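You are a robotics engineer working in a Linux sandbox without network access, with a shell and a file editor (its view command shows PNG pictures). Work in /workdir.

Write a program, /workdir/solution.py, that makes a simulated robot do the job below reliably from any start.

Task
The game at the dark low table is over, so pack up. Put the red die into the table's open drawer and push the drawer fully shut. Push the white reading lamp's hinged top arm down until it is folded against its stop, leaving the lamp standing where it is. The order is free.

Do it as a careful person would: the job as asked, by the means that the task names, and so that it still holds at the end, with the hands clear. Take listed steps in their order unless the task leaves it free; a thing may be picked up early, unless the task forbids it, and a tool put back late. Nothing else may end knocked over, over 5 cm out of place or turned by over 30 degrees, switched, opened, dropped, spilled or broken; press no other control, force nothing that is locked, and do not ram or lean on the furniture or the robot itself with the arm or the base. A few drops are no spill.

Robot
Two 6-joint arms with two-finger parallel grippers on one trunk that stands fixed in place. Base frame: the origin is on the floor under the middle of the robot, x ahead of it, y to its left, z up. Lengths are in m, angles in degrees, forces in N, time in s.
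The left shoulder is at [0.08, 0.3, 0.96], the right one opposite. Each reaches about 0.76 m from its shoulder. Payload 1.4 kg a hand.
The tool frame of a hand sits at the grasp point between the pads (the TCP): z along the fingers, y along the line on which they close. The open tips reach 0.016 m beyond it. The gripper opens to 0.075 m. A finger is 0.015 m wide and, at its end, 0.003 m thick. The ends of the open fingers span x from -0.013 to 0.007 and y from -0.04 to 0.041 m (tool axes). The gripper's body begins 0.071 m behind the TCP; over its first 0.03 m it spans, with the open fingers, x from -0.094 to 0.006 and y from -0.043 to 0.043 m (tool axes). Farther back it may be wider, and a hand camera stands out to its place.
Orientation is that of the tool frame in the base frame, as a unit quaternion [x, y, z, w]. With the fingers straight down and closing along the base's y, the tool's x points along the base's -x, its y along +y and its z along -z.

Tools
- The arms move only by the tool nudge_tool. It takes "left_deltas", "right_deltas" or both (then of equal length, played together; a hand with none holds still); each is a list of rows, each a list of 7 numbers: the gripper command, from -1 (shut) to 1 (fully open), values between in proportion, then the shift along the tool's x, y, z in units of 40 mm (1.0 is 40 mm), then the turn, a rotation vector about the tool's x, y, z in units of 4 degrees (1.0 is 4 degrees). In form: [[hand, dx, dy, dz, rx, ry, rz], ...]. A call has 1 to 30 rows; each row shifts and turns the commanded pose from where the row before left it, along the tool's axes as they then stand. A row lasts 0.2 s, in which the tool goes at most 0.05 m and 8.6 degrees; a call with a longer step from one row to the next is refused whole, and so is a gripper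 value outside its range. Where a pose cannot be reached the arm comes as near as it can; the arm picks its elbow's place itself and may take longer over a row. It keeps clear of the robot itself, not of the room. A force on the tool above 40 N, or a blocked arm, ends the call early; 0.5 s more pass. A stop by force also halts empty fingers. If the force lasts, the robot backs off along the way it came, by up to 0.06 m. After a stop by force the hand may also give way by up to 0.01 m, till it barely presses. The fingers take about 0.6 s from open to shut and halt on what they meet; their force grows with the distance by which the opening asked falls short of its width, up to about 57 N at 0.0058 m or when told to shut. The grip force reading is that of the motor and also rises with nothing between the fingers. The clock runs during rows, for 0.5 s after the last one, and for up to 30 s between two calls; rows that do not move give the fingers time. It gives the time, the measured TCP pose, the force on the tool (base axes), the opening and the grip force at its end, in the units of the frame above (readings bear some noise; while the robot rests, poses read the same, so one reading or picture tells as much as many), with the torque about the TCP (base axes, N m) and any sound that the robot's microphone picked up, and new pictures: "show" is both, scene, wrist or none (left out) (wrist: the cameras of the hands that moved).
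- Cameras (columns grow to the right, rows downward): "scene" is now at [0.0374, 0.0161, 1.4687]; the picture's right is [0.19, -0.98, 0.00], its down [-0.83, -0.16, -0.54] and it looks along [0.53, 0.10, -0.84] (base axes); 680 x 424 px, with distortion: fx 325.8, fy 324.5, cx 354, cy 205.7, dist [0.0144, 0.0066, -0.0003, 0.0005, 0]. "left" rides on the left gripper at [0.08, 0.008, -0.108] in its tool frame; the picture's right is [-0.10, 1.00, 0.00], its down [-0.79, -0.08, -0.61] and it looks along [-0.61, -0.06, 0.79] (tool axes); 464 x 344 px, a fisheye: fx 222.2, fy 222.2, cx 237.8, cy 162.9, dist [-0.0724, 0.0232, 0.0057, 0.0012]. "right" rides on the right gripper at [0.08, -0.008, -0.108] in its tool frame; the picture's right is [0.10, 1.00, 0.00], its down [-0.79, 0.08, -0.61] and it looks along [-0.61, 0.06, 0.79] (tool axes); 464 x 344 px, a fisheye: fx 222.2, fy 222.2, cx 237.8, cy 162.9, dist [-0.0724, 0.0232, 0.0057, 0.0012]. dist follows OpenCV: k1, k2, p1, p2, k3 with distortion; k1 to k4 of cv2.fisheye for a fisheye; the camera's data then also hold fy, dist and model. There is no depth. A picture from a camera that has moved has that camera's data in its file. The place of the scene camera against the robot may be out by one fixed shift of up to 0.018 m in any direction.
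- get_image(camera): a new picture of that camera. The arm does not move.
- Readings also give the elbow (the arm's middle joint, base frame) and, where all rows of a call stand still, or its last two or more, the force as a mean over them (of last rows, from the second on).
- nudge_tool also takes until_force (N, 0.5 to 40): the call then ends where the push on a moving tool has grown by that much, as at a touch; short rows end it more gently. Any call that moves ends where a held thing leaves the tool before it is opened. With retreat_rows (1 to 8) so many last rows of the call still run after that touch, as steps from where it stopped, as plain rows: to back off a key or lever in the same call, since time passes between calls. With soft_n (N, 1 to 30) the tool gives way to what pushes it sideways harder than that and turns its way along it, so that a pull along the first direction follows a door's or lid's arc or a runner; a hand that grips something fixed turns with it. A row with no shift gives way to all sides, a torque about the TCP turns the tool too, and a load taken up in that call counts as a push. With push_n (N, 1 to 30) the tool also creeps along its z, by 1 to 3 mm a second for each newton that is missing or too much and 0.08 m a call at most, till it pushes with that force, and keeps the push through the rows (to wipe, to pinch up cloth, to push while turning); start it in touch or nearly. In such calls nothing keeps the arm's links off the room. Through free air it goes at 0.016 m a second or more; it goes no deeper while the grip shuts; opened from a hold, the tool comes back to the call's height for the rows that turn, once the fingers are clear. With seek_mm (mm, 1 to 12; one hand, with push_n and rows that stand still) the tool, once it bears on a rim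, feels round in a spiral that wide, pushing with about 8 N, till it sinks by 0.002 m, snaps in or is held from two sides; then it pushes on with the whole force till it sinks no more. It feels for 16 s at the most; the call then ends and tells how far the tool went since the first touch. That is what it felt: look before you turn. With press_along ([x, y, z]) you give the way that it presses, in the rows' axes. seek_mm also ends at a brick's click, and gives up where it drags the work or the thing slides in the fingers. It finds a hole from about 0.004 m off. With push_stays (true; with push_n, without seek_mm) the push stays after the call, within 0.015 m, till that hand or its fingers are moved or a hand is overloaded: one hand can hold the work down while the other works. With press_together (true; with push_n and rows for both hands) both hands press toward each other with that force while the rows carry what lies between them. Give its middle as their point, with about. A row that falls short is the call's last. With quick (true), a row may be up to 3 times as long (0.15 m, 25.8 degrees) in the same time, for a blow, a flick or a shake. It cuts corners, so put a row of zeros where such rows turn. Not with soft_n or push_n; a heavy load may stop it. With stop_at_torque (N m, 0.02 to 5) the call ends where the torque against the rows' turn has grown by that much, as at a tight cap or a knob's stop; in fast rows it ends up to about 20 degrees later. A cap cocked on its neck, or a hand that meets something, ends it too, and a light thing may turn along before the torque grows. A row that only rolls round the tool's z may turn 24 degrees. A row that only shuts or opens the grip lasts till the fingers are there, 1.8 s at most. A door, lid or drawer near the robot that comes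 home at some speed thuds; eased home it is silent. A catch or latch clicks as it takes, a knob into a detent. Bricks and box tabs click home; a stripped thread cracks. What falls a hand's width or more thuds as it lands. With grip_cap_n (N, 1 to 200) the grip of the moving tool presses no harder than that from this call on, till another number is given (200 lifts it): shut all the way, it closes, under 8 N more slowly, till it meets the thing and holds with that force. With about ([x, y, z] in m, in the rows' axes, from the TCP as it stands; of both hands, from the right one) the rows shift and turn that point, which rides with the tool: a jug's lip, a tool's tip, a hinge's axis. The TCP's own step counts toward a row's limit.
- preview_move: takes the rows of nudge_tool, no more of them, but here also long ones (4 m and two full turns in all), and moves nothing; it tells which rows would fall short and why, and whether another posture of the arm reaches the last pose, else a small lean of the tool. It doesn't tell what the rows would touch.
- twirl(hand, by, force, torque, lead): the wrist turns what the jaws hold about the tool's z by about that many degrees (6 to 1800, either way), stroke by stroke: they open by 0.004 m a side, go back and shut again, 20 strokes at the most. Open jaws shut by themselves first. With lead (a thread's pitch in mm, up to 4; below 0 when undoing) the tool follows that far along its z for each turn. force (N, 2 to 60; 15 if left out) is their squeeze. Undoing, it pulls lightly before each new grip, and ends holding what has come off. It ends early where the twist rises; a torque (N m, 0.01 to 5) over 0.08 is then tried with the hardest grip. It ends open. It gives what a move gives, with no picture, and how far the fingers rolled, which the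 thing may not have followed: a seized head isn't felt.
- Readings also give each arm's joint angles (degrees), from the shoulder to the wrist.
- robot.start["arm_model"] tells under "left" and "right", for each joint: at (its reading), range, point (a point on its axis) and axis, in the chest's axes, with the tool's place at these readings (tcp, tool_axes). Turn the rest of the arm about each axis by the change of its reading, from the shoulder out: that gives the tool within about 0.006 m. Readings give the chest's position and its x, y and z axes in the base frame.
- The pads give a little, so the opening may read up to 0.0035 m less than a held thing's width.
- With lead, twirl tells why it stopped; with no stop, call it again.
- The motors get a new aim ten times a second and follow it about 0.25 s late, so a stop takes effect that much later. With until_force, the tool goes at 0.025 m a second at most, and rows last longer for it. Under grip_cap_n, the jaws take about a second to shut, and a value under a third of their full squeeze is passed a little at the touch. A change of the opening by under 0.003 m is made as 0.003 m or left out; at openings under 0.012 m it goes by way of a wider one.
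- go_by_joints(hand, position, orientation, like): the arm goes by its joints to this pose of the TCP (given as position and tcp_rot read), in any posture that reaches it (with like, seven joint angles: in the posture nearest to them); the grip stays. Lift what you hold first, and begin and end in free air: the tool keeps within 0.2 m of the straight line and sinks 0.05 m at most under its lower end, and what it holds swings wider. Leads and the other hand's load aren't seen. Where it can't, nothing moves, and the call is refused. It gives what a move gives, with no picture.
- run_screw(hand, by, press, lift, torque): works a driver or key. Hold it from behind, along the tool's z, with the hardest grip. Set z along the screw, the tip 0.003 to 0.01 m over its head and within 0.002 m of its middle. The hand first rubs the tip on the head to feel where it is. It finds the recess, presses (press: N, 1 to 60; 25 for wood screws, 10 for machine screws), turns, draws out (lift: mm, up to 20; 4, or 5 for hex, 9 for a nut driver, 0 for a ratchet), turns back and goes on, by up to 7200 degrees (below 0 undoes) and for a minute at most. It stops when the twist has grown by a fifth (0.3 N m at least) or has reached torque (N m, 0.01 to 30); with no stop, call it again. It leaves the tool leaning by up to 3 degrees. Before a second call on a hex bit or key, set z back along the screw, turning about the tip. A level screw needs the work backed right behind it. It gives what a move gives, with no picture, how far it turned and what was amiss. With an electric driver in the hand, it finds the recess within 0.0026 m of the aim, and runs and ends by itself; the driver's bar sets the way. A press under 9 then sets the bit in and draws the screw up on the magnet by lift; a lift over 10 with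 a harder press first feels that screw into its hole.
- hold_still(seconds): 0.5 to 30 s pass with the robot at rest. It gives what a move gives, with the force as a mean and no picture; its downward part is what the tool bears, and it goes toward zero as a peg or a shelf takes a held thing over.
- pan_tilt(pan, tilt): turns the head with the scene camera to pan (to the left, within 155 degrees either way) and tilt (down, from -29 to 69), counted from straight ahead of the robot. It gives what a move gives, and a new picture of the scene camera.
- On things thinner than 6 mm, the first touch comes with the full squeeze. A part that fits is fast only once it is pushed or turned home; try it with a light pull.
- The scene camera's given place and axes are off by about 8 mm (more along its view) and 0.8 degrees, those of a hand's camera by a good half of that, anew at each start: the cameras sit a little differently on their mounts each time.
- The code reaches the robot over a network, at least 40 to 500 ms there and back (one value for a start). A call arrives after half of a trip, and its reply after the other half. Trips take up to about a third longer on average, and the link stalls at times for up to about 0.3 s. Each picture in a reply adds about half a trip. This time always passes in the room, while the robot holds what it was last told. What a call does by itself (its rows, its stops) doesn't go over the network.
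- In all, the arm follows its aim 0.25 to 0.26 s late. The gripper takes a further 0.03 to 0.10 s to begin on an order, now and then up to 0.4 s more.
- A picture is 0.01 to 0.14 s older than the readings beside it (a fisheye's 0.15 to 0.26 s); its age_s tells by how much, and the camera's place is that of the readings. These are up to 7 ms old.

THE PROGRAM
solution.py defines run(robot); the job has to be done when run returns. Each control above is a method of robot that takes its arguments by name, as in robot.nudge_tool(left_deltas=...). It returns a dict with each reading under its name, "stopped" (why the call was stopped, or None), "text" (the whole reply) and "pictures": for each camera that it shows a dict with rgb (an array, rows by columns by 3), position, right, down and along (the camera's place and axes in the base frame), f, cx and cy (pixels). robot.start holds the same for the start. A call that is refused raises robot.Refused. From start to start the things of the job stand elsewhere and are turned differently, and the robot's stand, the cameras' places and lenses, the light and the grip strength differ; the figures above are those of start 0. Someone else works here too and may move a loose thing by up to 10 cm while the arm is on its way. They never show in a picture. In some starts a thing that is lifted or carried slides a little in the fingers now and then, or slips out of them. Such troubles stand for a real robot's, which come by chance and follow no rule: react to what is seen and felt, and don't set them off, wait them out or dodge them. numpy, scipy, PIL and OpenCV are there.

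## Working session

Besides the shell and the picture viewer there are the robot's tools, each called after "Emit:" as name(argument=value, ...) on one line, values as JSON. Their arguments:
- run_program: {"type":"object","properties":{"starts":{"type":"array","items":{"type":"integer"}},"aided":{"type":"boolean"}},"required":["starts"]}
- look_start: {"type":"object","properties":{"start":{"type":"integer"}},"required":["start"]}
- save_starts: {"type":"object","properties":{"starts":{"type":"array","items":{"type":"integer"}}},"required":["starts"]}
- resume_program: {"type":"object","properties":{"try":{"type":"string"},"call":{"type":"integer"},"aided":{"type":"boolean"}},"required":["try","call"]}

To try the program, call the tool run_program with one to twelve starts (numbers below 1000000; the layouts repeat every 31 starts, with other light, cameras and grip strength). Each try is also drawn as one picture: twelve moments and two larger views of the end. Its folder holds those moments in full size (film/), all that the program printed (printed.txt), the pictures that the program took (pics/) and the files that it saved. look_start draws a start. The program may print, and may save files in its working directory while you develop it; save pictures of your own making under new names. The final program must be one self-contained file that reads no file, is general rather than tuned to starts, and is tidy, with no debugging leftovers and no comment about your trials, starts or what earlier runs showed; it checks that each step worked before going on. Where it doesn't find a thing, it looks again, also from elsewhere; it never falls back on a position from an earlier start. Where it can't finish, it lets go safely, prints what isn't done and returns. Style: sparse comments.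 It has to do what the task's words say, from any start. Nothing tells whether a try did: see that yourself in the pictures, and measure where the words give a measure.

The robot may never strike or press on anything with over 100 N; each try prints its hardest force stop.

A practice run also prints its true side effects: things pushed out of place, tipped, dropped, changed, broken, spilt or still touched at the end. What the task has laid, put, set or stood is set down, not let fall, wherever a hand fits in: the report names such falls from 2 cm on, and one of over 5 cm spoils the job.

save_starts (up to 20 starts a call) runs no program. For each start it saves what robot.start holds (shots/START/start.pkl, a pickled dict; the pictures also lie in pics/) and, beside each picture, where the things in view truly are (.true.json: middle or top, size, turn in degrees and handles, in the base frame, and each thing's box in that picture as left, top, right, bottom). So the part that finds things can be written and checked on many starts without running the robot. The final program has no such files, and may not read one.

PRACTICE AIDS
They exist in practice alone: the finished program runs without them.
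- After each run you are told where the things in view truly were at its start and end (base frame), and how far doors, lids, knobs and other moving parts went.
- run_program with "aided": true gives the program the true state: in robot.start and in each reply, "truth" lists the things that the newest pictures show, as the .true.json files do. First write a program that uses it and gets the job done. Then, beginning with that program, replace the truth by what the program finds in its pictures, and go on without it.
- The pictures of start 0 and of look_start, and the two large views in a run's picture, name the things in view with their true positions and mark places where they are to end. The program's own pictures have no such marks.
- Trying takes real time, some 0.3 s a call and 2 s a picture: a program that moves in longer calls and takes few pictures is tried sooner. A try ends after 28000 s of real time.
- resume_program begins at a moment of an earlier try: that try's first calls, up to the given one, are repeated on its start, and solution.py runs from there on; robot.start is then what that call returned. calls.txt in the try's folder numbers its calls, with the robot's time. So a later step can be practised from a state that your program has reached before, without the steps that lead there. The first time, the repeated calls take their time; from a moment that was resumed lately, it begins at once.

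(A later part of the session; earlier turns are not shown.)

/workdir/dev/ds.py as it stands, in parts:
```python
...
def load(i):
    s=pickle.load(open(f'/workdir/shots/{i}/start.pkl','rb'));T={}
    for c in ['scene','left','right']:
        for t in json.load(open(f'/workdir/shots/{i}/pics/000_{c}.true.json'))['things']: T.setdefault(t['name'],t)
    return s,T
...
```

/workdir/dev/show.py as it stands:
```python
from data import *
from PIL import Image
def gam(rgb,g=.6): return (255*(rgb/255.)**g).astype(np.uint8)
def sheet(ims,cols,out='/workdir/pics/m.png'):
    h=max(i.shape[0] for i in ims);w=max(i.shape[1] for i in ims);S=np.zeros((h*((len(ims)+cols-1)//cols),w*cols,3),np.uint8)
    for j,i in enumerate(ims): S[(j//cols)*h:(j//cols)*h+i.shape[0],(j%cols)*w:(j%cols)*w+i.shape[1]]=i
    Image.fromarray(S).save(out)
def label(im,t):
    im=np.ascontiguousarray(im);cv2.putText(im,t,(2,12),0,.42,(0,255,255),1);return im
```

View /workdir/runs/041_start146/film.png

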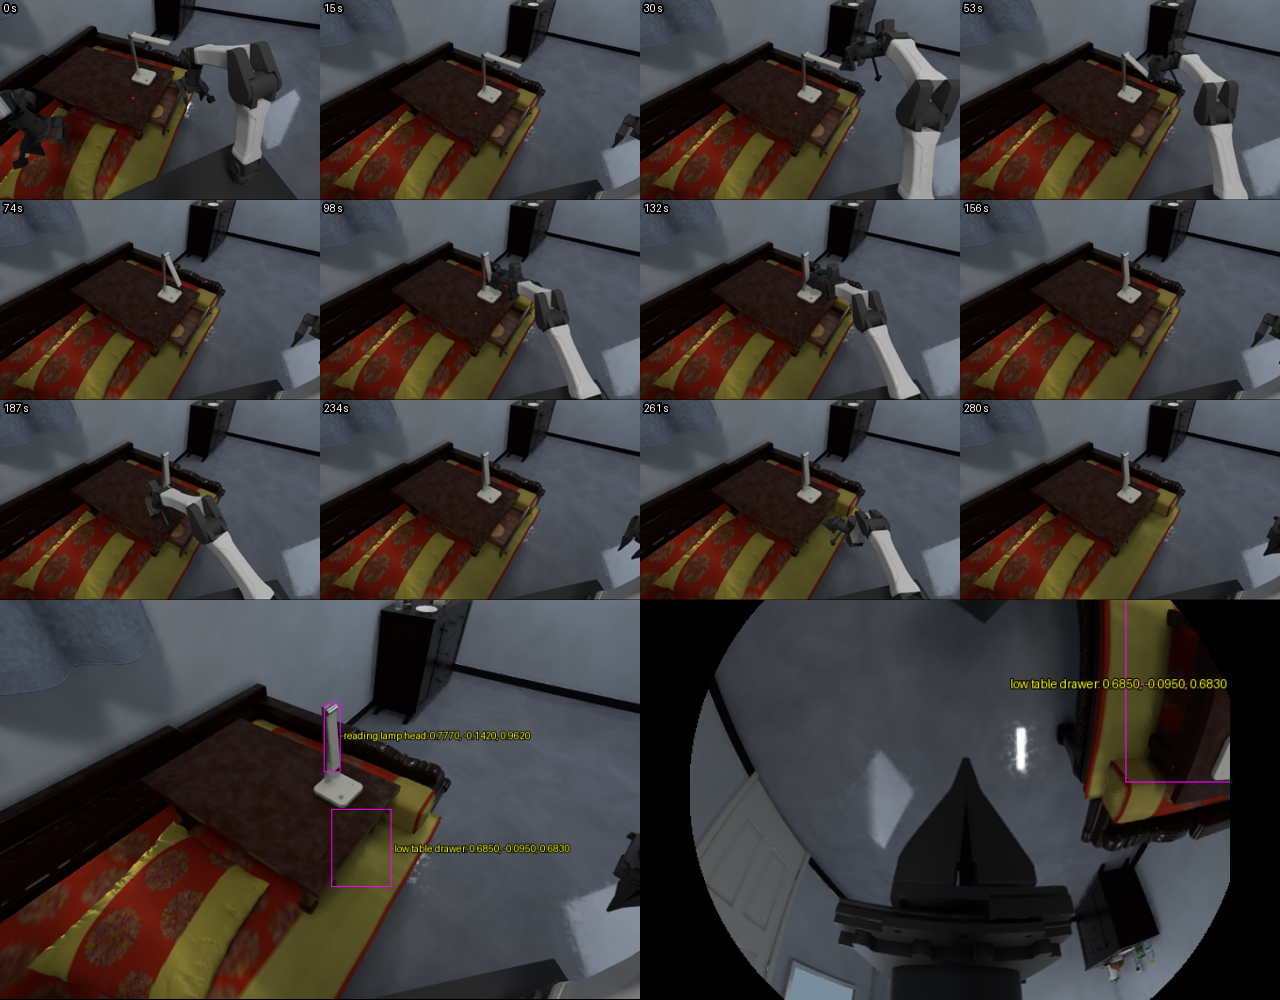

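Emit:
run_program(starts=[157,158,160,164,166,167,169,172,174,175,178,183])

```text
start 157: the program ran to its end; ended at 294 s after 188 calls; force stops 0; side effects: none; picture: runs/042_start157/film.png
truly, at the start (base frame, m): dice middle [0.552, 0.124, 0.763], turned 3.0 degrees; inside of the low table drawer top [0.624, -0.016, 0.673], turned -45.0 degrees; low table drawer middle [0.6, -0.039, 0.683], slid to 0.12 (shut 0.0, open 0.22); reading lamp head middle [0.722, -0.059, 1.047], turned to -0.0 degrees (shut -86.0, open 0.0); coaster middle [0.546, -0.008, 0.676], turned -45.0 degrees; cushion middle [0.543, 0.559, 0.564]; reading lamp key middle [0.716, -0.019, 0.776], slid to -0.0 (shut 0.0, open 0.001)
truly, at the end (base frame, m): dice middle [0.68, -0.02, 0.681], turned 42.0 degrees; low table drawer middle [0.685, 0.046, 0.683], slid to 0.0 (shut 0.0, open 0.22); reading lamp head middle [0.778, 0.001, 0.962], turned to -86.0 degrees (shut -86.0, open 0.0)
truly, parts that move: low table drawer slides from 0 (shut) to 220 (open) mm: 120 at the start, -0 to 120 on the way, 0 at the end; reading lamp head turns from -86 (shut) to 0 (open) degrees: -0 at the start, -86 to -0 on the way, -86 at the end; reading lamp key slides from 0 (shut) to 1 (open) mm: -0 at the start, -0 to -0 on the way, -0 at the end
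Done.

start 158: the program ran to its end; ended at 449 s after 249 calls; force stops 4, the hardest at 40 N; side effects: none; picture: runs/042_start158/film.png
truly, at the start (base frame, m): dice middle [0.566, 0.064, 0.763], turned 168.0 degrees; inside of the low table drawer top [0.553, 0.055, 0.673], turned -45.0 degrees; low table drawer middle [0.53, 0.032, 0.683], slid to 0.12 (shut 0.0, open 0.22); reading lamp head middle [0.651, 0.012, 1.047], turned to -0.0 degrees (shut -86.0, open 0.0); coaster middle [0.475, 0.062, 0.676], turned -45.0 degrees; reading lamp key middle [0.645, 0.052, 0.776], slid to -0.0 (shut 0.0, open 0.001); reading lamp middle [0.693, 0.054, 0.905], turned -45.0 degrees; low table middle [0.778, 0.28, 0.632], turned -45.0 degrees
truly, at the end (base frame, m): dice middle [0.637, 0.122, 0.763], turned 170.0 degrees; low table drawer middle [0.53, 0.032, 0.683], slid to 0.12 (shut 0.0, open 0.22); reading lamp head middle [0.709, 0.071, 0.962], turned to -85.6 degrees (shut -86.0, open 0.0)
truly, parts that move: low table drawer slides from 0 (shut) to 220 (open) mm: 120 at the start, 120 to 120 on the way, 120 at the end; reading lamp head turns from -86 (shut) to 0 (open) degrees: -0 at the start, -85.8 to -0 on the way, -85.6 at the end; reading lamp key slides from 0 (shut) to 1 (open) mm: -0 at the start, -0 to -0 on the way, -0 at the end
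Interrupted: stopped in row 6 (right hand): the force on the tool passed its limit at 40 N (the readings are from after the stop) [('fold_lamp', 1024), ('_move', 1291), ('move', 237), ('reach', 234)]
Interrupted: stopped in row 7 (right hand): the force on the tool passed its limit at 40 N (the readings are from after the stop) [('fold_lamp', 1023), ('turn_head', 1060), ('_move', 1283), ('move', 237)]
Interrupted: back_off stopped in row 1 (right hand): the force on the tool passed its limit at 40 N (the readings are from after the stop) [('back_off', 980), ('grip', 272), ('_follow', 1301), ('follow', 227)]
Interrupted: stopped in row 8 (right hand): the force on the tool passed its limit at 40 N (the readings are from after the stop) [('fold_lamp', 1023), ('turn_head', 1060), ('_move', 1283), ('move', 237)]
Interrupted: the die is not where it was [('put_die', 1093), ('pick', 1111), ('sight_die', 758)]
Interrupted: the die is not where it was [('put_die', 1093), ('pick', 1113), ('sight_die', 758)]
Interrupted: the die is not where it was [('put_die', 1093), ('pick', 1113), ('sight_die', 758)]
Interrupted: the die is not where it was [('put_die', 1093), ('pick', 1113), ('sight_die', 758)]
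Interrupted: the die is not where it was [('put_die', 1093), ('pick', 1113), ('sight_die', 758)]
Interrupted: the die is not where it was [('put_die', 1093), ('pick', 1113), ('sight_die', 758)]
Interrupted: the die is not where it was [('put_die', 1093), ('pick', 1113), ('sight_die', 758)]
Not done: put the die into the drawer; shut the drawer

start 160: the program ran to its end; ended at 247 s after 171 calls; force stops 0; side effects: none; picture: runs/042_start160/film.png
truly, at the start (base frame, m): dice middle [0.435, 0.194, 0.763], turned 51.0 degrees; inside of the low table drawer top [0.553, 0.055, 0.673], turned -45.0 degrees; low table drawer middle [0.53, 0.032, 0.683], slid to 0.12 (shut 0.0, open 0.22); reading lamp head middle [0.651, 0.012, 1.047], turned to -0.0 degrees (shut -86.0, open 0.0); coaster middle [0.475, 0.062, 0.676], turned -45.0 degrees; reading lamp key middle [0.645, 0.052, 0.776], slid to -0.0 (shut 0.0, open 0.001); reading lamp middle [0.693, 0.054, 0.905], turned -45.0 degrees; low table middle [0.778, 0.28, 0.632], turned -45.0 degrees
truly, at the end (base frame, m): dice middle [0.607, 0.057, 0.681], turned 130.0 degrees; low table drawer middle [0.615, 0.117, 0.683], slid to 0.0 (shut 0.0, open 0.22); reading lamp head middle [0.708, 0.07, 0.962], turned to -86.0 degrees (shut -86.0, open 0.0)
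truly, parts that move: low table drawer slides from 0 (shut) to 220 (open) mm: 120 at the start, -0 to 120 on the way, 0 at the end; reading lamp head turns from -86 (shut) to 0 (open) degrees: -0 at the start, -86 to -0 on the way, -86 at the end; reading lamp key slides from 0 (shut) to 1 (open) mm: -0 at the start, -0 to -0 on the way, -0 at the end
Done.

start 164: the program ran to its end; ended at 302 s after 208 calls; force stops 0; side effects: none; picture: runs/042_start164/film.png
truly, at the start (base frame, m): dice middle [0.506, 0.098, 0.763], turned 111.0 degrees; inside of the low table drawer top [0.553, 0.055, 0.673], turned -45.0 degrees; low table drawer middle [0.53, 0.032, 0.683], slid to 0.12 (shut 0.0, open 0.22); reading lamp head middle [0.651, 0.012, 1.047], turned to -0.0 degrees (shut -86.0, open 0.0); coaster middle [0.475, 0.062, 0.676], turned -45.0 degrees; reading lamp key middle [0.645, 0.052, 0.776], slid to -0.0 (shut 0.0, open 0.001); reading lamp middle [0.693, 0.054, 0.905], turned -45.0 degrees; low table middle [0.778, 0.28, 0.632], turned -45.0 degrees
truly, at the end (base frame, m): dice middle [0.607, 0.056, 0.681], turned 169.0 degrees; low table drawer middle [0.615, 0.117, 0.683], slid to 0.0 (shut 0.0, open 0.22); reading lamp head middle [0.707, 0.067, 0.962], turned to -85.9 degrees (shut -86.0, open 0.0)
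truly, parts that move: low table drawer slides from 0 (shut) to 220 (open) mm: 120 at the start, -0 to 120 on the way, 0 at the end; reading lamp head turns from -86 (shut) to 0 (open) degrees: -0 at the start, -86 to -0 on the way, -85.9 at the end; reading lamp key slides from 0 (shut) to 1 (open) mm: -0 at the start, -0 to -0 on the way, -0 at the end
Interrupted: the die is not where it was [('put_die', 1093), ('pick', 1111), ('sight_die', 758)]
Done.

start 166: the program ran to its end; ended at 260 s after 186 calls; force stops 0; side effects: none; picture: runs/042_start166/film.png
truly, at the start (base frame, m): dice middle [0.553, 0.049, 0.763], turned -28.0 degrees; inside of the low table drawer top [0.624, -0.016, 0.673], turned -45.0 degrees; low table drawer middle [0.6, -0.039, 0.683], slid to 0.12 (shut 0.0, open 0.22); reading lamp head middle [0.722, -0.059, 1.047], turned to -0.0 degrees (shut -86.0, open 0.0); coaster middle [0.546, -0.008, 0.676], turned -45.0 degrees; cushion middle [0.543, 0.559, 0.564]; reading lamp key middle [0.716, -0.019, 0.776], slid to -0.0 (shut 0.0, open 0.001)
truly, at the end (base frame, m): low table drawer middle [0.685, 0.046, 0.683], slid to 0.0 (shut 0.0, open 0.22); reading lamp head middle [0.764, 0.002, 0.962], turned to -85.3 degrees (shut -86.0, open 0.0)
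truly, parts that move: low table drawer slides from 0 (shut) to 220 (open) mm: 120 at the start, -0 to 120 on the way, 0 at the end; reading lamp head turns from -86 (shut) to 0 (open) degrees: -0 at the start, -85.3 to -0 on the way, -85.3 at the end; reading lamp key slides from 0 (shut) to 1 (open) mm: -0 at the start, -0 to -0 on the way, -0 at the end
Done.

start 167: the program ran to its end; ended at 262 s after 183 calls; force stops 0; side effects: none; picture: runs/042_start167/film.png
truly, at the start (base frame, m): dice middle [0.546, 0.035, 0.763], turned -64.0 degrees; inside of the low table drawer top [0.553, 0.055, 0.673], turned -45.0 degrees; low table drawer middle [0.53, 0.032, 0.683], slid to 0.12 (shut 0.0, open 0.22); reading lamp head middle [0.651, 0.012, 1.047], turned to -0.0 degrees (shut -86.0, open 0.0); coaster middle [0.475, 0.062, 0.676], turned -45.0 degrees; reading lamp key middle [0.645, 0.052, 0.776], slid to -0.0 (shut 0.0, open 0.001); reading lamp middle [0.693, 0.054, 0.905], turned -45.0 degrees; low table middle [0.778, 0.28, 0.632], turned -45.0 degrees
truly, at the end (base frame, m): dice middle [0.614, 0.056, 0.681], turned -46.0 degrees; low table drawer middle [0.615, 0.117, 0.683], slid to 0.0 (shut 0.0, open 0.22); reading lamp head middle [0.707, 0.066, 0.962], turned to -86.0 degrees (shut -86.0, open 0.0)
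truly, parts that move: low table drawer slides from 0 (shut) to 220 (open) mm: 120 at the start, -0 to 120 on the way, 0 at the end; reading lamp head turns from -86 (shut) to 0 (open) degrees: -0 at the start, -86 to -0 on the way, -86 at the end; reading lamp key slides from 0 (shut) to 1 (open) mm: -0 at the start, -0 to -0 on the way, -0 at the end
Interrupted: back_off stopped in row 9 (right hand): the arm was blocked [('back_off', 986), ('_move', 1291), ('move', 237), ('reach', 234)]
Done.

start 169: the program ran to its end; ended at 375 s after 222 calls; force stops 0; side effects: none; picture: runs/042_start169/film.png
truly, at the start (base frame, m): dice middle [0.687, -0.092, 0.763], turned -17.0 degrees; inside of the low table drawer top [0.621, -0.199, 0.673], turned -135.0 degrees; low table drawer middle [0.598, -0.176, 0.683], slid to 0.12 (shut 0.0, open 0.22); reading lamp head middle [0.578, -0.298, 1.047], turned to -0.0 degrees (shut -86.0, open 0.0); reading lamp key middle [0.617, -0.291, 0.776], slid to -0.0 (shut 0.0, open 0.001); reading lamp middle [0.62, -0.34, 0.905], turned -135.0 degrees; coaster middle [0.628, -0.122, 0.676], turned -135.0 degrees
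truly, at the end (base frame, m): low table drawer middle [0.682, -0.261, 0.683], slid to 0.0 (shut 0.0, open 0.22); reading lamp head middle [0.634, -0.354, 0.962], turned to -85.9 degrees (shut -86.0, open 0.0)
truly, parts that move: low table drawer slides from 0 (shut) to 220 (open) mm: 120 at the start, -0 to 120 on the way, 0 at the end; reading lamp head turns from -86 (shut) to 0 (open) degrees: -0 at the start, -86 to -0 on the way, -85.9 at the end; reading lamp key slides from 0 (shut) to 1 (open) mm: -0 at the start, -0 to -0 on the way, -0 at the end
Interrupted: the die is not where it was [('put_die', 1093), ('pick', 1111), ('sight_die', 758)]
Done.

start 172: the program ran to its end; ended at 254 s after 179 calls; force stops 0; side effects: none; picture: runs/042_start172/film.png
truly, at the start (base frame, m): dice middle [0.653, 0.074, 0.763], turned -60.0 degrees; inside of the low table drawer top [0.55, -0.058, 0.673], turned -135.0 degrees; low table drawer middle [0.527, -0.035, 0.683], slid to 0.12 (shut 0.0, open 0.22); reading lamp head middle [0.507, -0.156, 1.047], turned to -0.0 degrees (shut -86.0, open 0.0); reading lamp middle [0.549, -0.198, 0.905], turned -135.0 degrees; reading lamp key middle [0.547, -0.15, 0.776], slid to -0.0 (shut 0.0, open 0.001); coaster middle [0.557, 0.02, 0.676], turned -135.0 degrees; bolster middle [0.535, -0.52, 0.582]; low table middle [0.775, -0.283, 0.632], turned -135.0 degrees
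truly, at the end (base frame, m): dice middle [0.547, -0.117, 0.681], turned -46.0 degrees; low table drawer middle [0.612, -0.12, 0.683], slid to 0.0 (shut 0.0, open 0.22); reading lamp head middle [0.563, -0.212, 0.962], turned to -85.9 degrees (shut -86.0, open 0.0)
truly, parts that move: low table drawer slides from 0 (shut) to 220 (open) mm: 120 at the start, -0 to 120 on the way, 0 at the end; reading lamp head turns from -86 (shut) to 0 (open) degrees: -0 at the start, -86 to -0 on the way, -85.9 at the end; reading lamp key slides from 0 (shut) to 1 (open) mm: -0 at the start, -0 to -0 on the way, -0 at the end
Done.

start 174: the program ran to its end; ended at 364 s after 229 calls; force stops 0; side effects: none; picture: runs/042_start174/film.png
truly, at the start (base frame, m): dice middle [0.531, 0.207, 0.763], turned 83.0 degrees; inside of the low table drawer top [0.624, -0.016, 0.673], turned -45.0 degrees; low table drawer middle [0.6, -0.039, 0.683], slid to 0.12 (shut 0.0, open 0.22); reading lamp head middle [0.722, -0.059, 1.047], turned to -0.0 degrees (shut -86.0, open 0.0); coaster middle [0.546, -0.008, 0.676], turned -45.0 degrees; cushion middle [0.543, 0.559, 0.564]; reading lamp key middle [0.716, -0.019, 0.776], slid to -0.0 (shut 0.0, open 0.001)
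truly, at the end (base frame, m): dice middle [0.682, -0.017, 0.681], turned 46.0 degrees; low table drawer middle [0.685, 0.046, 0.683], slid to 0.0 (shut 0.0, open 0.22); reading lamp head middle [0.774, -0.002, 0.962], turned to -85.1 degrees (shut -86.0, open 0.0)
truly, parts that move: low table drawer slides from 0 (shut) to 220 (open) mm: 120 at the start, -0 to 120 on the way, 0 at the end; reading lamp head turns from -86 (shut) to 0 (open) degrees: -0 at the start, -85.1 to -0 on the way, -85.1 at the end; reading lamp key slides from 0 (shut) to 1 (open) mm: -0 at the start, -0 to -0 on the way, -0 at the end
Done.

start 175: the program ran to its end; ended at 266 s after 193 calls; force stops 0; side effects: none; picture: runs/042_start175/film.png
truly, at the start (base frame, m): dice middle [0.606, 0.064, 0.763], turned -96.0 degrees; inside of the low table drawer top [0.55, -0.058, 0.673], turned -135.0 degrees; low table drawer middle [0.527, -0.035, 0.683], slid to 0.12 (shut 0.0, open 0.22); reading lamp head middle [0.507, -0.156, 1.047], turned to -0.0 degrees (shut -86.0, open 0.0); reading lamp middle [0.549, -0.198, 0.905], turned -135.0 degrees; reading lamp key middle [0.547, -0.15, 0.776], slid to -0.0 (shut 0.0, open 0.001); coaster middle [0.557, 0.02, 0.676], turned -135.0 degrees; bolster middle [0.535, -0.52, 0.582]; low table middle [0.775, -0.283, 0.632], turned -135.0 degrees
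truly, at the end (base frame, m): dice middle [0.549, -0.117, 0.681], turned -134.0 degrees; low table drawer middle [0.612, -0.12, 0.683], slid to 0.0 (shut 0.0, open 0.22); reading lamp head middle [0.563, -0.212, 0.962], turned to -85.8 degrees (shut -86.0, open 0.0)
truly, parts that move: low table drawer slides from 0 (shut) to 220 (open) mm: 120 at the start, -0 to 120 on the way, 0 at the end; reading lamp head turns from -86 (shut) to 0 (open) degrees: -0 at the start, -86 to -0 on the way, -85.8 at the end; reading lamp key slides from 0 (shut) to 1 (open) mm: -0 at the start, -0 to -0 on the way, -0 at the end
Done.

start 178: the program ran to its end; ended at 294 s after 187 calls; force stops 0; side effects: none; picture: runs/042_start178/film.png
truly, at the start (base frame, m): dice middle [0.566, 0.192, 0.763], turned -7.0 degrees; inside of the low table drawer top [0.553, 0.055, 0.673], turned -45.0 degrees; low table drawer middle [0.53, 0.032, 0.683], slid to 0.12 (shut 0.0, open 0.22); reading lamp head middle [0.651, 0.012, 1.047], turned to -0.0 degrees (shut -86.0, open 0.0); coaster middle [0.475, 0.062, 0.676], turned -45.0 degrees; reading lamp key middle [0.645, 0.052, 0.776], slid to -0.0 (shut 0.0, open 0.001); reading lamp middle [0.693, 0.054, 0.905], turned -45.0 degrees; low table middle [0.778, 0.28, 0.632], turned -45.0 degrees
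truly, at the end (base frame, m): dice middle [0.602, 0.047, 0.681], turned 38.0 degrees; low table drawer middle [0.615, 0.117, 0.683], slid to 0.0 (shut 0.0, open 0.22); reading lamp head middle [0.707, 0.066, 0.962], turned to -85.2 degrees (shut -86.0, open 0.0)
truly, parts that move: low table drawer slides from 0 (shut) to 220 (open) mm: 120 at the start, -0 to 120 on the way, 0 at the end; reading lamp head turns from -86 (shut) to 0 (open) degrees: -0 at the start, -85.2 to -0 on the way, -85.2 at the end; reading lamp key slides from 0 (shut) to 1 (open) mm: -0 at the start, -0 to -0 on the way, -0 at the end
Interrupted: the die is not where it was [('put_die', 1093), ('pick', 1111), ('sight_die', 758)]
Done.

start 183: the program ran to its end; ended at 284 s after 200 calls; force stops 0; side effects: none; picture: runs/042_start183/film.png
truly, at the start (base frame, m): dice middle [0.65, -0.067, 0.763], turned -51.0 degrees; inside of the low table drawer top [0.479, -0.129, 0.673], turned -135.0 degrees; low table drawer middle [0.456, -0.105, 0.683], slid to 0.12 (shut 0.0, open 0.22); reading lamp head middle [0.436, -0.227, 1.047], turned to -0.0 degrees (shut -86.0, open 0.0); reading lamp middle [0.478, -0.269, 0.905], turned -135.0 degrees; reading lamp key middle [0.476, -0.221, 0.776], slid to -0.0 (shut 0.0, open 0.001); coaster middle [0.486, -0.051, 0.676], turned -135.0 degrees; low table middle [0.705, -0.354, 0.632], turned -135.0 degrees; bolster middle [0.464, -0.59, 0.582]
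truly, at the end (base frame, m): dice middle [0.473, -0.184, 0.681], turned -135.0 degrees; low table drawer middle [0.541, -0.19, 0.683], slid to 0.0 (shut 0.0, open 0.22); reading lamp head middle [0.493, -0.282, 0.962], turned to -86.0 degrees (shut -86.0, open 0.0); reading lamp middle [0.479, -0.268, 0.905], turned -136.0 degrees; reading lamp key middle [0.477, -0.219, 0.776], slid to -0.0 (shut 0.0, open 0.001)
truly, parts that move: low table drawer slides from 0 (shut) to 220 (open) mm: 120 at the start, -0 to 120 on the way, 0 at the end; reading lamp head turns from -86 (shut) to 0 (open) degrees: -0 at the start, -86 to -0 on the way, -86 at the end; reading lamp key slides from 0 (shut) to 1 (open) mm: -0 at the start, -0 to -0 on the way, -0 at the end
Done.
```

```bash
cd /workdir/runs; cut -c1-170 042_start158/log.txt | head -60; awk '$2>60' 042_start158/fold.txt; ls 042_start158/ | tr '\n' ' '; echo; grep -B3 -A3 back_off 042_start167/log.txt | cut -c1-200; cat ../dev/vis.py
```

```text
table [511, 3] out 122  home False
see ang -0.1 turn -0.0 at [185, -101, 0]
sight ang -0.5 turn -0.1 at [185, -101, 10]
sight ang -0.3 turn 0.0 at [185, -101, 12]
 pushed to 63.7 hinge 0.74 lag 65
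 stop: lag before 65 asked 0 step 65 dq [0.0, 0.0, 0.0, 0.0, -0.0, 0.0] rot 0 F [10.1  4.5  0.6]
Interrupted: stopped in row 6 (right hand): the force on the tool passed its limit at 40 N (the readings are from after the stop); the commanded pose is now the measured 
see ang 61.8 turn -1.1 at [184, -100, 12]
sight ang 62.9 turn -1.8 at [184, -100, 15]
 stop: lag before 87 asked 75 step 17 dq [1.0, -11.0, -14.0, 13.0, -0.0, 2.0] rot 11 F [-15.1  -8.7  -0.8]
Interrupted: stopped in row 7 (right hand): the force on the tool passed its limit at 40 N (the readings are from after the stop); the commanded pose is now the measured 
 stop: lag before 15 asked 15 step 0 dq [0.0, 1.0, 0.0, -1.0, -0.0, 0.0] rot 2 F [12.3  6.  -2.4]
Interrupted: back_off stopped in row 1 (right hand): the force on the tool passed its limit at 40 N (the readings are from after the stop); the commanded pose is now the 
see ang 85.5 turn -3.1 at [185, -100, 15]
 stop: lag before 78 asked 77 step 14 dq [0.0, -11.0, -15.0, 15.0, -0.0, 1.0] rot 12 F [-8.6 -3.9 -3.7]
Interrupted: stopped in row 8 (right hand): the force on the tool passed its limit at 40 N (the readings are from after the stop); the commanded pose is now the measured 
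see ang 87.6 turn -3.9 at [187, -101, 15]
die [75, 0, 763]  
table [509, 24] out 122  home False
Interrupted: the die is not where it was [('put_die', 1093), ('pick', 1111), ('sight_die', 758)]
die [170, -12, 763]  
table [515, 27] out 122  home False
die [153, -17, 757]  ('tcp', [18, 4, 80])
die [150, -15, 754]  ('tcp', [5, -3, 75])
Interrupted: the die is not where it was [('put_die', 1093), ('pick', 1113), ('sight_die', 758)]
die [170, -12, 763]  
table [515, 27] out 122  home False
die [153, -18, 757]  ('tcp', [17, 6, 73])
die [151, -13, 755]  ('tcp', [1, -4, 72])
Interrupted: the die is not where it was [('put_die', 1093), ('pick', 1113), ('sight_die', 758)]
die [170, -12, 763]  
table [515, 27] out 122  home False
die [152, -20, 757]  ('tcp', [19, 7, 80])
die [150, -14, 754]  ('tcp', [0, -7, 72])
Interrupted: the die is not where it was [('put_die', 1093), ('pick', 1113), ('sight_die', 758)]
die [170, -12, 763]  
table [515, 27] out 122  home False
die [152, -19, 758]  ('tcp', [17, 6, 76])
die [149, -14, 755]  ('tcp', [3, -6, 76])
Interrupted: the die is not where it was [('put_die', 1093), ('pick', 1113), ('sight_die', 758)]
die [170, -12, 763]  
table [515, 27] out 122  home False
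die [153, -17, 758]  ('tcp', [19, 5, 71])
die [150, -15, 754]  ('tcp', [3, -3, 75])
Interrupted: the die is not where it was [('put_die', 1093), ('pick', 1113), ('sight_die', 758)]
die [170, -12, 763]  
table [516, 27] out 122  home False
die [152, -19, 757]  ('tcp', [17, 6, 75])
die [151, -14, 754]  ('tcp', [0, -5, 70])
Interrupted: the die is not where it was [('put_die', 1093), ('pick', 1113), ('sight_die', 758)]
die [170, -12, 763]  
see ang 87.6 turn -4.0 at [187, -101, 15]
Not done: put the die into the drawer; shut the drawer
[[5, 5, 7, 4], [51, 5, 4, 0], [7, 4], [51, 2, 2, 1], [8, 5, 1], [49, 5, 1], [5, 1], [6, 7, 7, 9, 7, 2], [14, 2], [45, 21, 2], [7, 5, 2], [19, 8, 7, 1], [42, 16, 1], [4, 2
now 62.9 tq 0.52 load [1.0, -4.0] asked 30 [-10, 5, -28] after 28 J [64, 39, 27] w 33 r 188 F [1.0, -0.0, 3.0] None 
now 64.1 tq 0.46 load [1.0, -5.0] asked 43 [-4, 6, -43] after 40 J [65, 38, 25] w 33 r 189 F [-11.0, 4.0, 3.0] None 
now 66.3 tq 0.55 load [1.0, -7.0] asked 67 [-16, 9, -64] after 65 J [66, 39, 21] w 33 r 190 F [2.0, -2.0, 6.0] None 
now 69.6 tq 0.58 load [1.0, -9.0] asked 85 [-25, 11, -81] after 83 J [67, 41, 15] w 33 r 191 F [-6.0, 2.0, 8.0] None 
now 72.7 tq 0.63 load [2.0, -9.0] asked 80 [-22, 11, -77] after 81 J [70, 38, 14] w 33 r 191 F [-10.0, 2.0, 7.0] None 
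now 75.8 tq 0.68 load [3.0, -8.0] asked 79 [-19, 11, -76] after 80 J [70, 38, 10] w 33 r 190 F [1.0, -0.0, 8.0] None 
now 78.5 tq 0.75 load [3.0, -8.0] asked 78 [-17, 11, -76] after 80 J [71, 40, 2] w 33 r 190 F [6.0, -2.0, 7.0] None 
now 81.7 tq 0.79 load [4.0, -9.0] asked 85 [-19, 13, -82] after 86 J [75, 35, 2] w 33 r 190 F [-11.0, 3.0, 7.0] None 
now 84.9 tq 0.83 load [4.0, -8.0] asked 74 [-14, 12, -73] after 100 J [79, 26, 2] w 33 r 167 F [-17.0, 4.0, -1.0] None BLOCK
now 85.0 tq 0.58 load [3.0, -7.0] asked 81 [-28, 11, -76] after 78 J [74, 36, 2] w 33 r 182 F [10.0, -1.0, 6.0] None 
now 86.0 tq 0.53 load [3.0, -7.0] asked 77 [-16, 11, -75] after 87 J [79, 26, 3] w 33 r 175 F [-9.0, 3.0, -4.0] None BLOCK
calls.txt film film.png fold.txt k001_seemount.pkl k002_seemount.pkl k003_survey.pkl k004_seelamp.pkl k005_sightlamp.pkl k006_sightlamp.pkl k007_seelamp.pkl k008_sightlamp.pkl k009_seelamp.pkl k010_seelamp.pkl k011_seedie.pkl k012_freeside.pkl k013_sighttable.pkl k014_sightdie.pkl k015_seedie.pkl k016_freeside.pkl k017_sighttable.pkl k018_sightdie.pkl k019_sightdie.pkl k020_sightdie.pkl k021_seedie.pkl k022_freeside.pkl k023_sighttable.pkl k024_sightdie.pkl k025_sightdie.pkl k026_sightdie.pkl k027_seedie.pkl k028_freeside.pkl k029_sighttable.pkl k030_sightdie.pkl k031_sightdie.pkl k032_sightdie.pkl k033_seedie.pkl k034_freeside.pkl k035_sighttable.pkl k036_sightdie.pkl k037_sightdie.pkl k038_sightdie.pkl k039_seedie.pkl k040_freeside.pkl k041_sighttable.pkl k042_sightdie.pkl k043_sightdie.pkl k044_sightdie.pkl k045_seedie.pkl k046_freeside.pkl k047_sighttable.pkl k048_sightdie.pkl k049_sightdie.pkl k050_sightdie.pkl k051_seedie.pkl k052_seelamp.pkl log.txt pics printed.txt solution.py trace.txt 
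 stop: lag before 36 asked 59 step 24 dq [1.0, -3.0, 1.0, 4.0, 1.0, 1.0] rot 8 F [ 5.   2.1 -1. ]
 pushed to 90.6 hinge 1.51 lag 0
 stop: lag before 11 asked 50 step 50 dq [-1.0, 22.0, 41.0, -21.0, 1.0, -0.0] rot 2 F [-2.8 -1.3 -0.1]
Interrupted: back_off stopped in row 9 (right hand): the arm was blocked; the commanded pose is now the measured one [('back_off', 986), ('_move', 1291), ('move', 237), ('reach', 234)]
see ang 87.6 turn -1.9 at [181, -103, -8]
die [45, -12, 763]  
table [513, 9] out 121  home False
from show import *
import time
exec(open('/workdir/dev/p1.py').read()+open('/workdir/dev/p2a.py').read()+open('/workdir/dev/p2b.py').read())
class FA:
    def __init__(s,a): s.name,s.tcp,s.axes,s.width=a
def view(d): return View(d['pic'],d['arm'] and FA(d['arm']))
def truth(d):
    x,y,yaw,out=d['table'];t=Table(x,y,yaw,out);h=d['truth']['reading lamp head'];p=t.local(np.array(h['pivot']));ax=h['axis'];di=d['truth']['dice'];q=t.local(np.array(di['centre']))
    return dict(x=x,y=y,yaw=yaw,out=out,lamp_x=p[0],lamp_y=p[1],lamp_turn=np.arctan2(-ax[0],ax[1])-yaw,angle=-radians(h['now']),die_x=q[0],die_y=q[1],die_z=q[2],die_turn=radians(di['yaw'])-yaw)
def draw(v,scene,solids,screens=(),zoom=2,centre=None,size=(250,230),step=3,g=.6,normals=False):
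    parts,n,_=v.outline(scene,solids,list(screens),step);px=v.trace(scene,parts)
    c=np.round((px.min(0)+px.max(0))/2 if centre is None else centre);o=c-np.array(size)//2
    M=np.array([[zoom,0,-o[0]*zoom],[0,zoom,-o[1]*zoom]],float)
    im=cv2.warpAffine(gam(v.picture['rgb'],g),M,(int(size[0]*zoom),int(size[1]*zoom)),flags=cv2.INTER_CUBIC)
    for p,m in zip((px-o)*zoom,n):
        cv2.circle(im,tuple((p*16).round().astype(int)),14,(0,255,0),-1,cv2.LINE_AA,4)
        if normals: cv2.line(im,tuple(p.round().astype(int)),tuple((p+5*m).round().astype(int)),(0,255,255))
    return im[::-1,::-1].copy() if v.gap is not None else im
_M={}
def mount(f,d):
    if not d['arm']: return {}
    run=f.split('/')[-2];key=(run,d['arm'][0])
    if key not in _M:
        for g in items('rest',run):
            e=get(g)
            if e['arm'][0]==key[1]: _M[key]=view(e).fit({},MOUNT,FINGERS,PALM,3,(5,3,0))
    return _M[key]
def fmt(s,T,keys=None): return ' '.join('%s %.1f'%(k,(s[k]-T.get(k,0))*(57.3 if k[:4] in('sway','yaw','angl') or 'turn' in k else 1000)) for k in (keys or s) if s[k]!=T.get(k,0))
def est(d):
    e=d['est'];x,y,yaw,out=e['table'];p,turn,ang=e['lamp']
    return {**dict(x=x,y=y,yaw=yaw,out=out,lamp_x=p[0],lamp_y=p[1],lamp_turn=turn,angle=ang),**(e['mount'] or {})}
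def lamp_of(s):
    l=Lamp(Table(s['x'],s['y'],s['yaw'],0),s);l.place[2]+=s.get('z',0);return l
def mm(v): return (np.array(v)*1000).round().astype(int).tolist()
```

View /workdir/runs/042_start158/film.png

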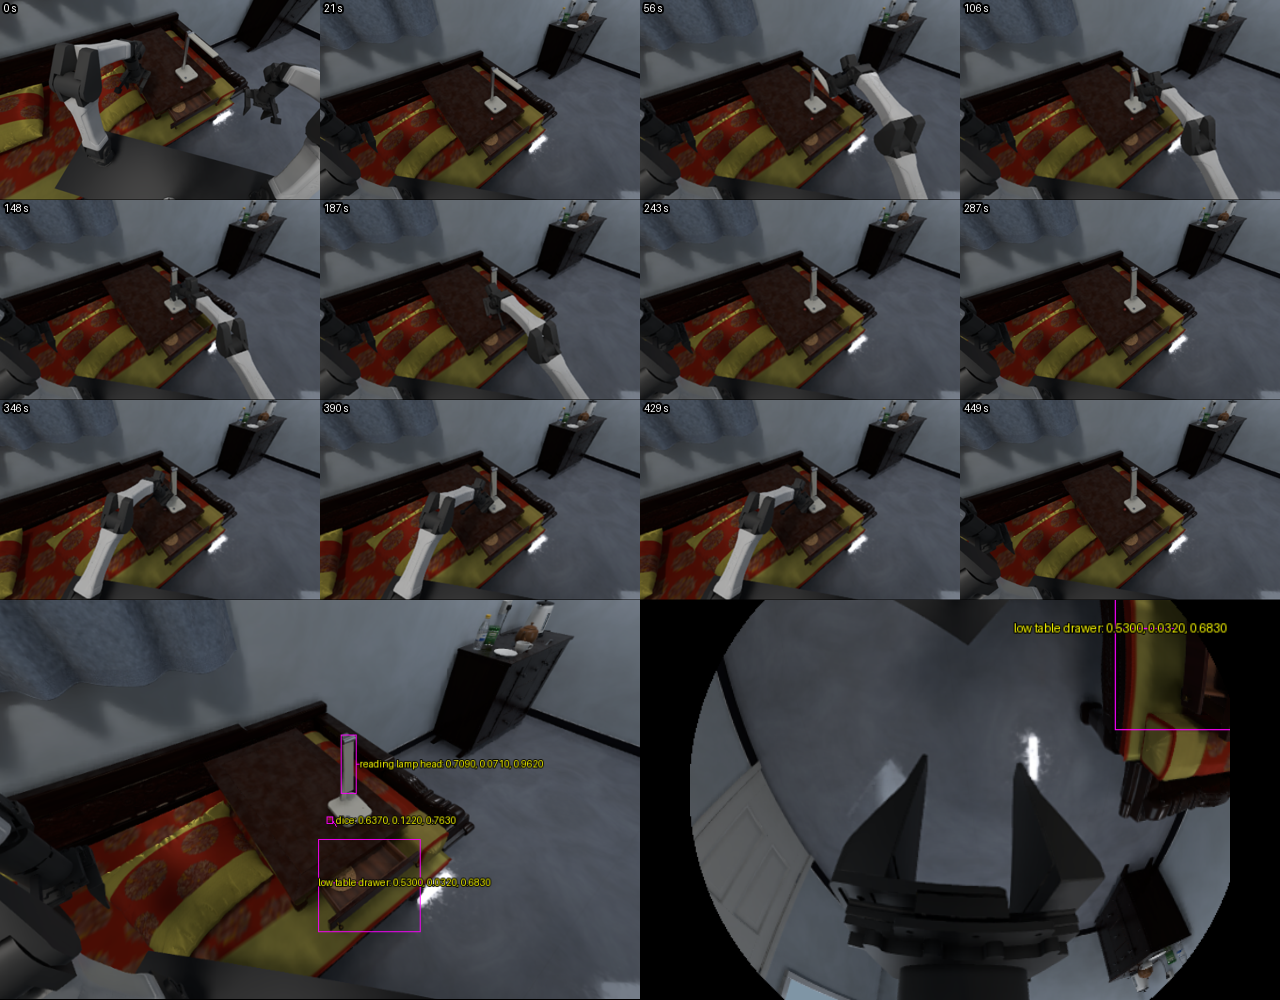

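```bash
cd /workdir/dev; cat > i2.py <<'E'
import pickle,sys,glob,numpy as np,cv2
run=sys.argv[1];ims=[]
for n in sys.argv[2:]:
    f=glob.glob('../runs/%s/k%03d_*.pkl'%(run,int(n)))[0];d=pickle.load(open(f,'rb'))
    p=list(d['pics'].values())[0];im=p['rgb']
    im=(255*(im/255.)**.6).astype(np.uint8)
    if d['arm']: im=im[::-1,::-1]
    im=cv2.resize(im,(464,344));im=im.copy();cv2.putText(im,f.split('/')[-1],(5,15),0,.5,(0,255,0))
    ims.append(im)
while len(ims)%3: ims.append(ims[0]*0)
cv2.imwrite('/tmp/o.png',np.vstack([np.hstack(ims[i:i+3]) for i in range(0,len(ims),3)])[...,::-1])
E
python3 i2.py 042_start158 18 19 20
```

```text
(no output)
```

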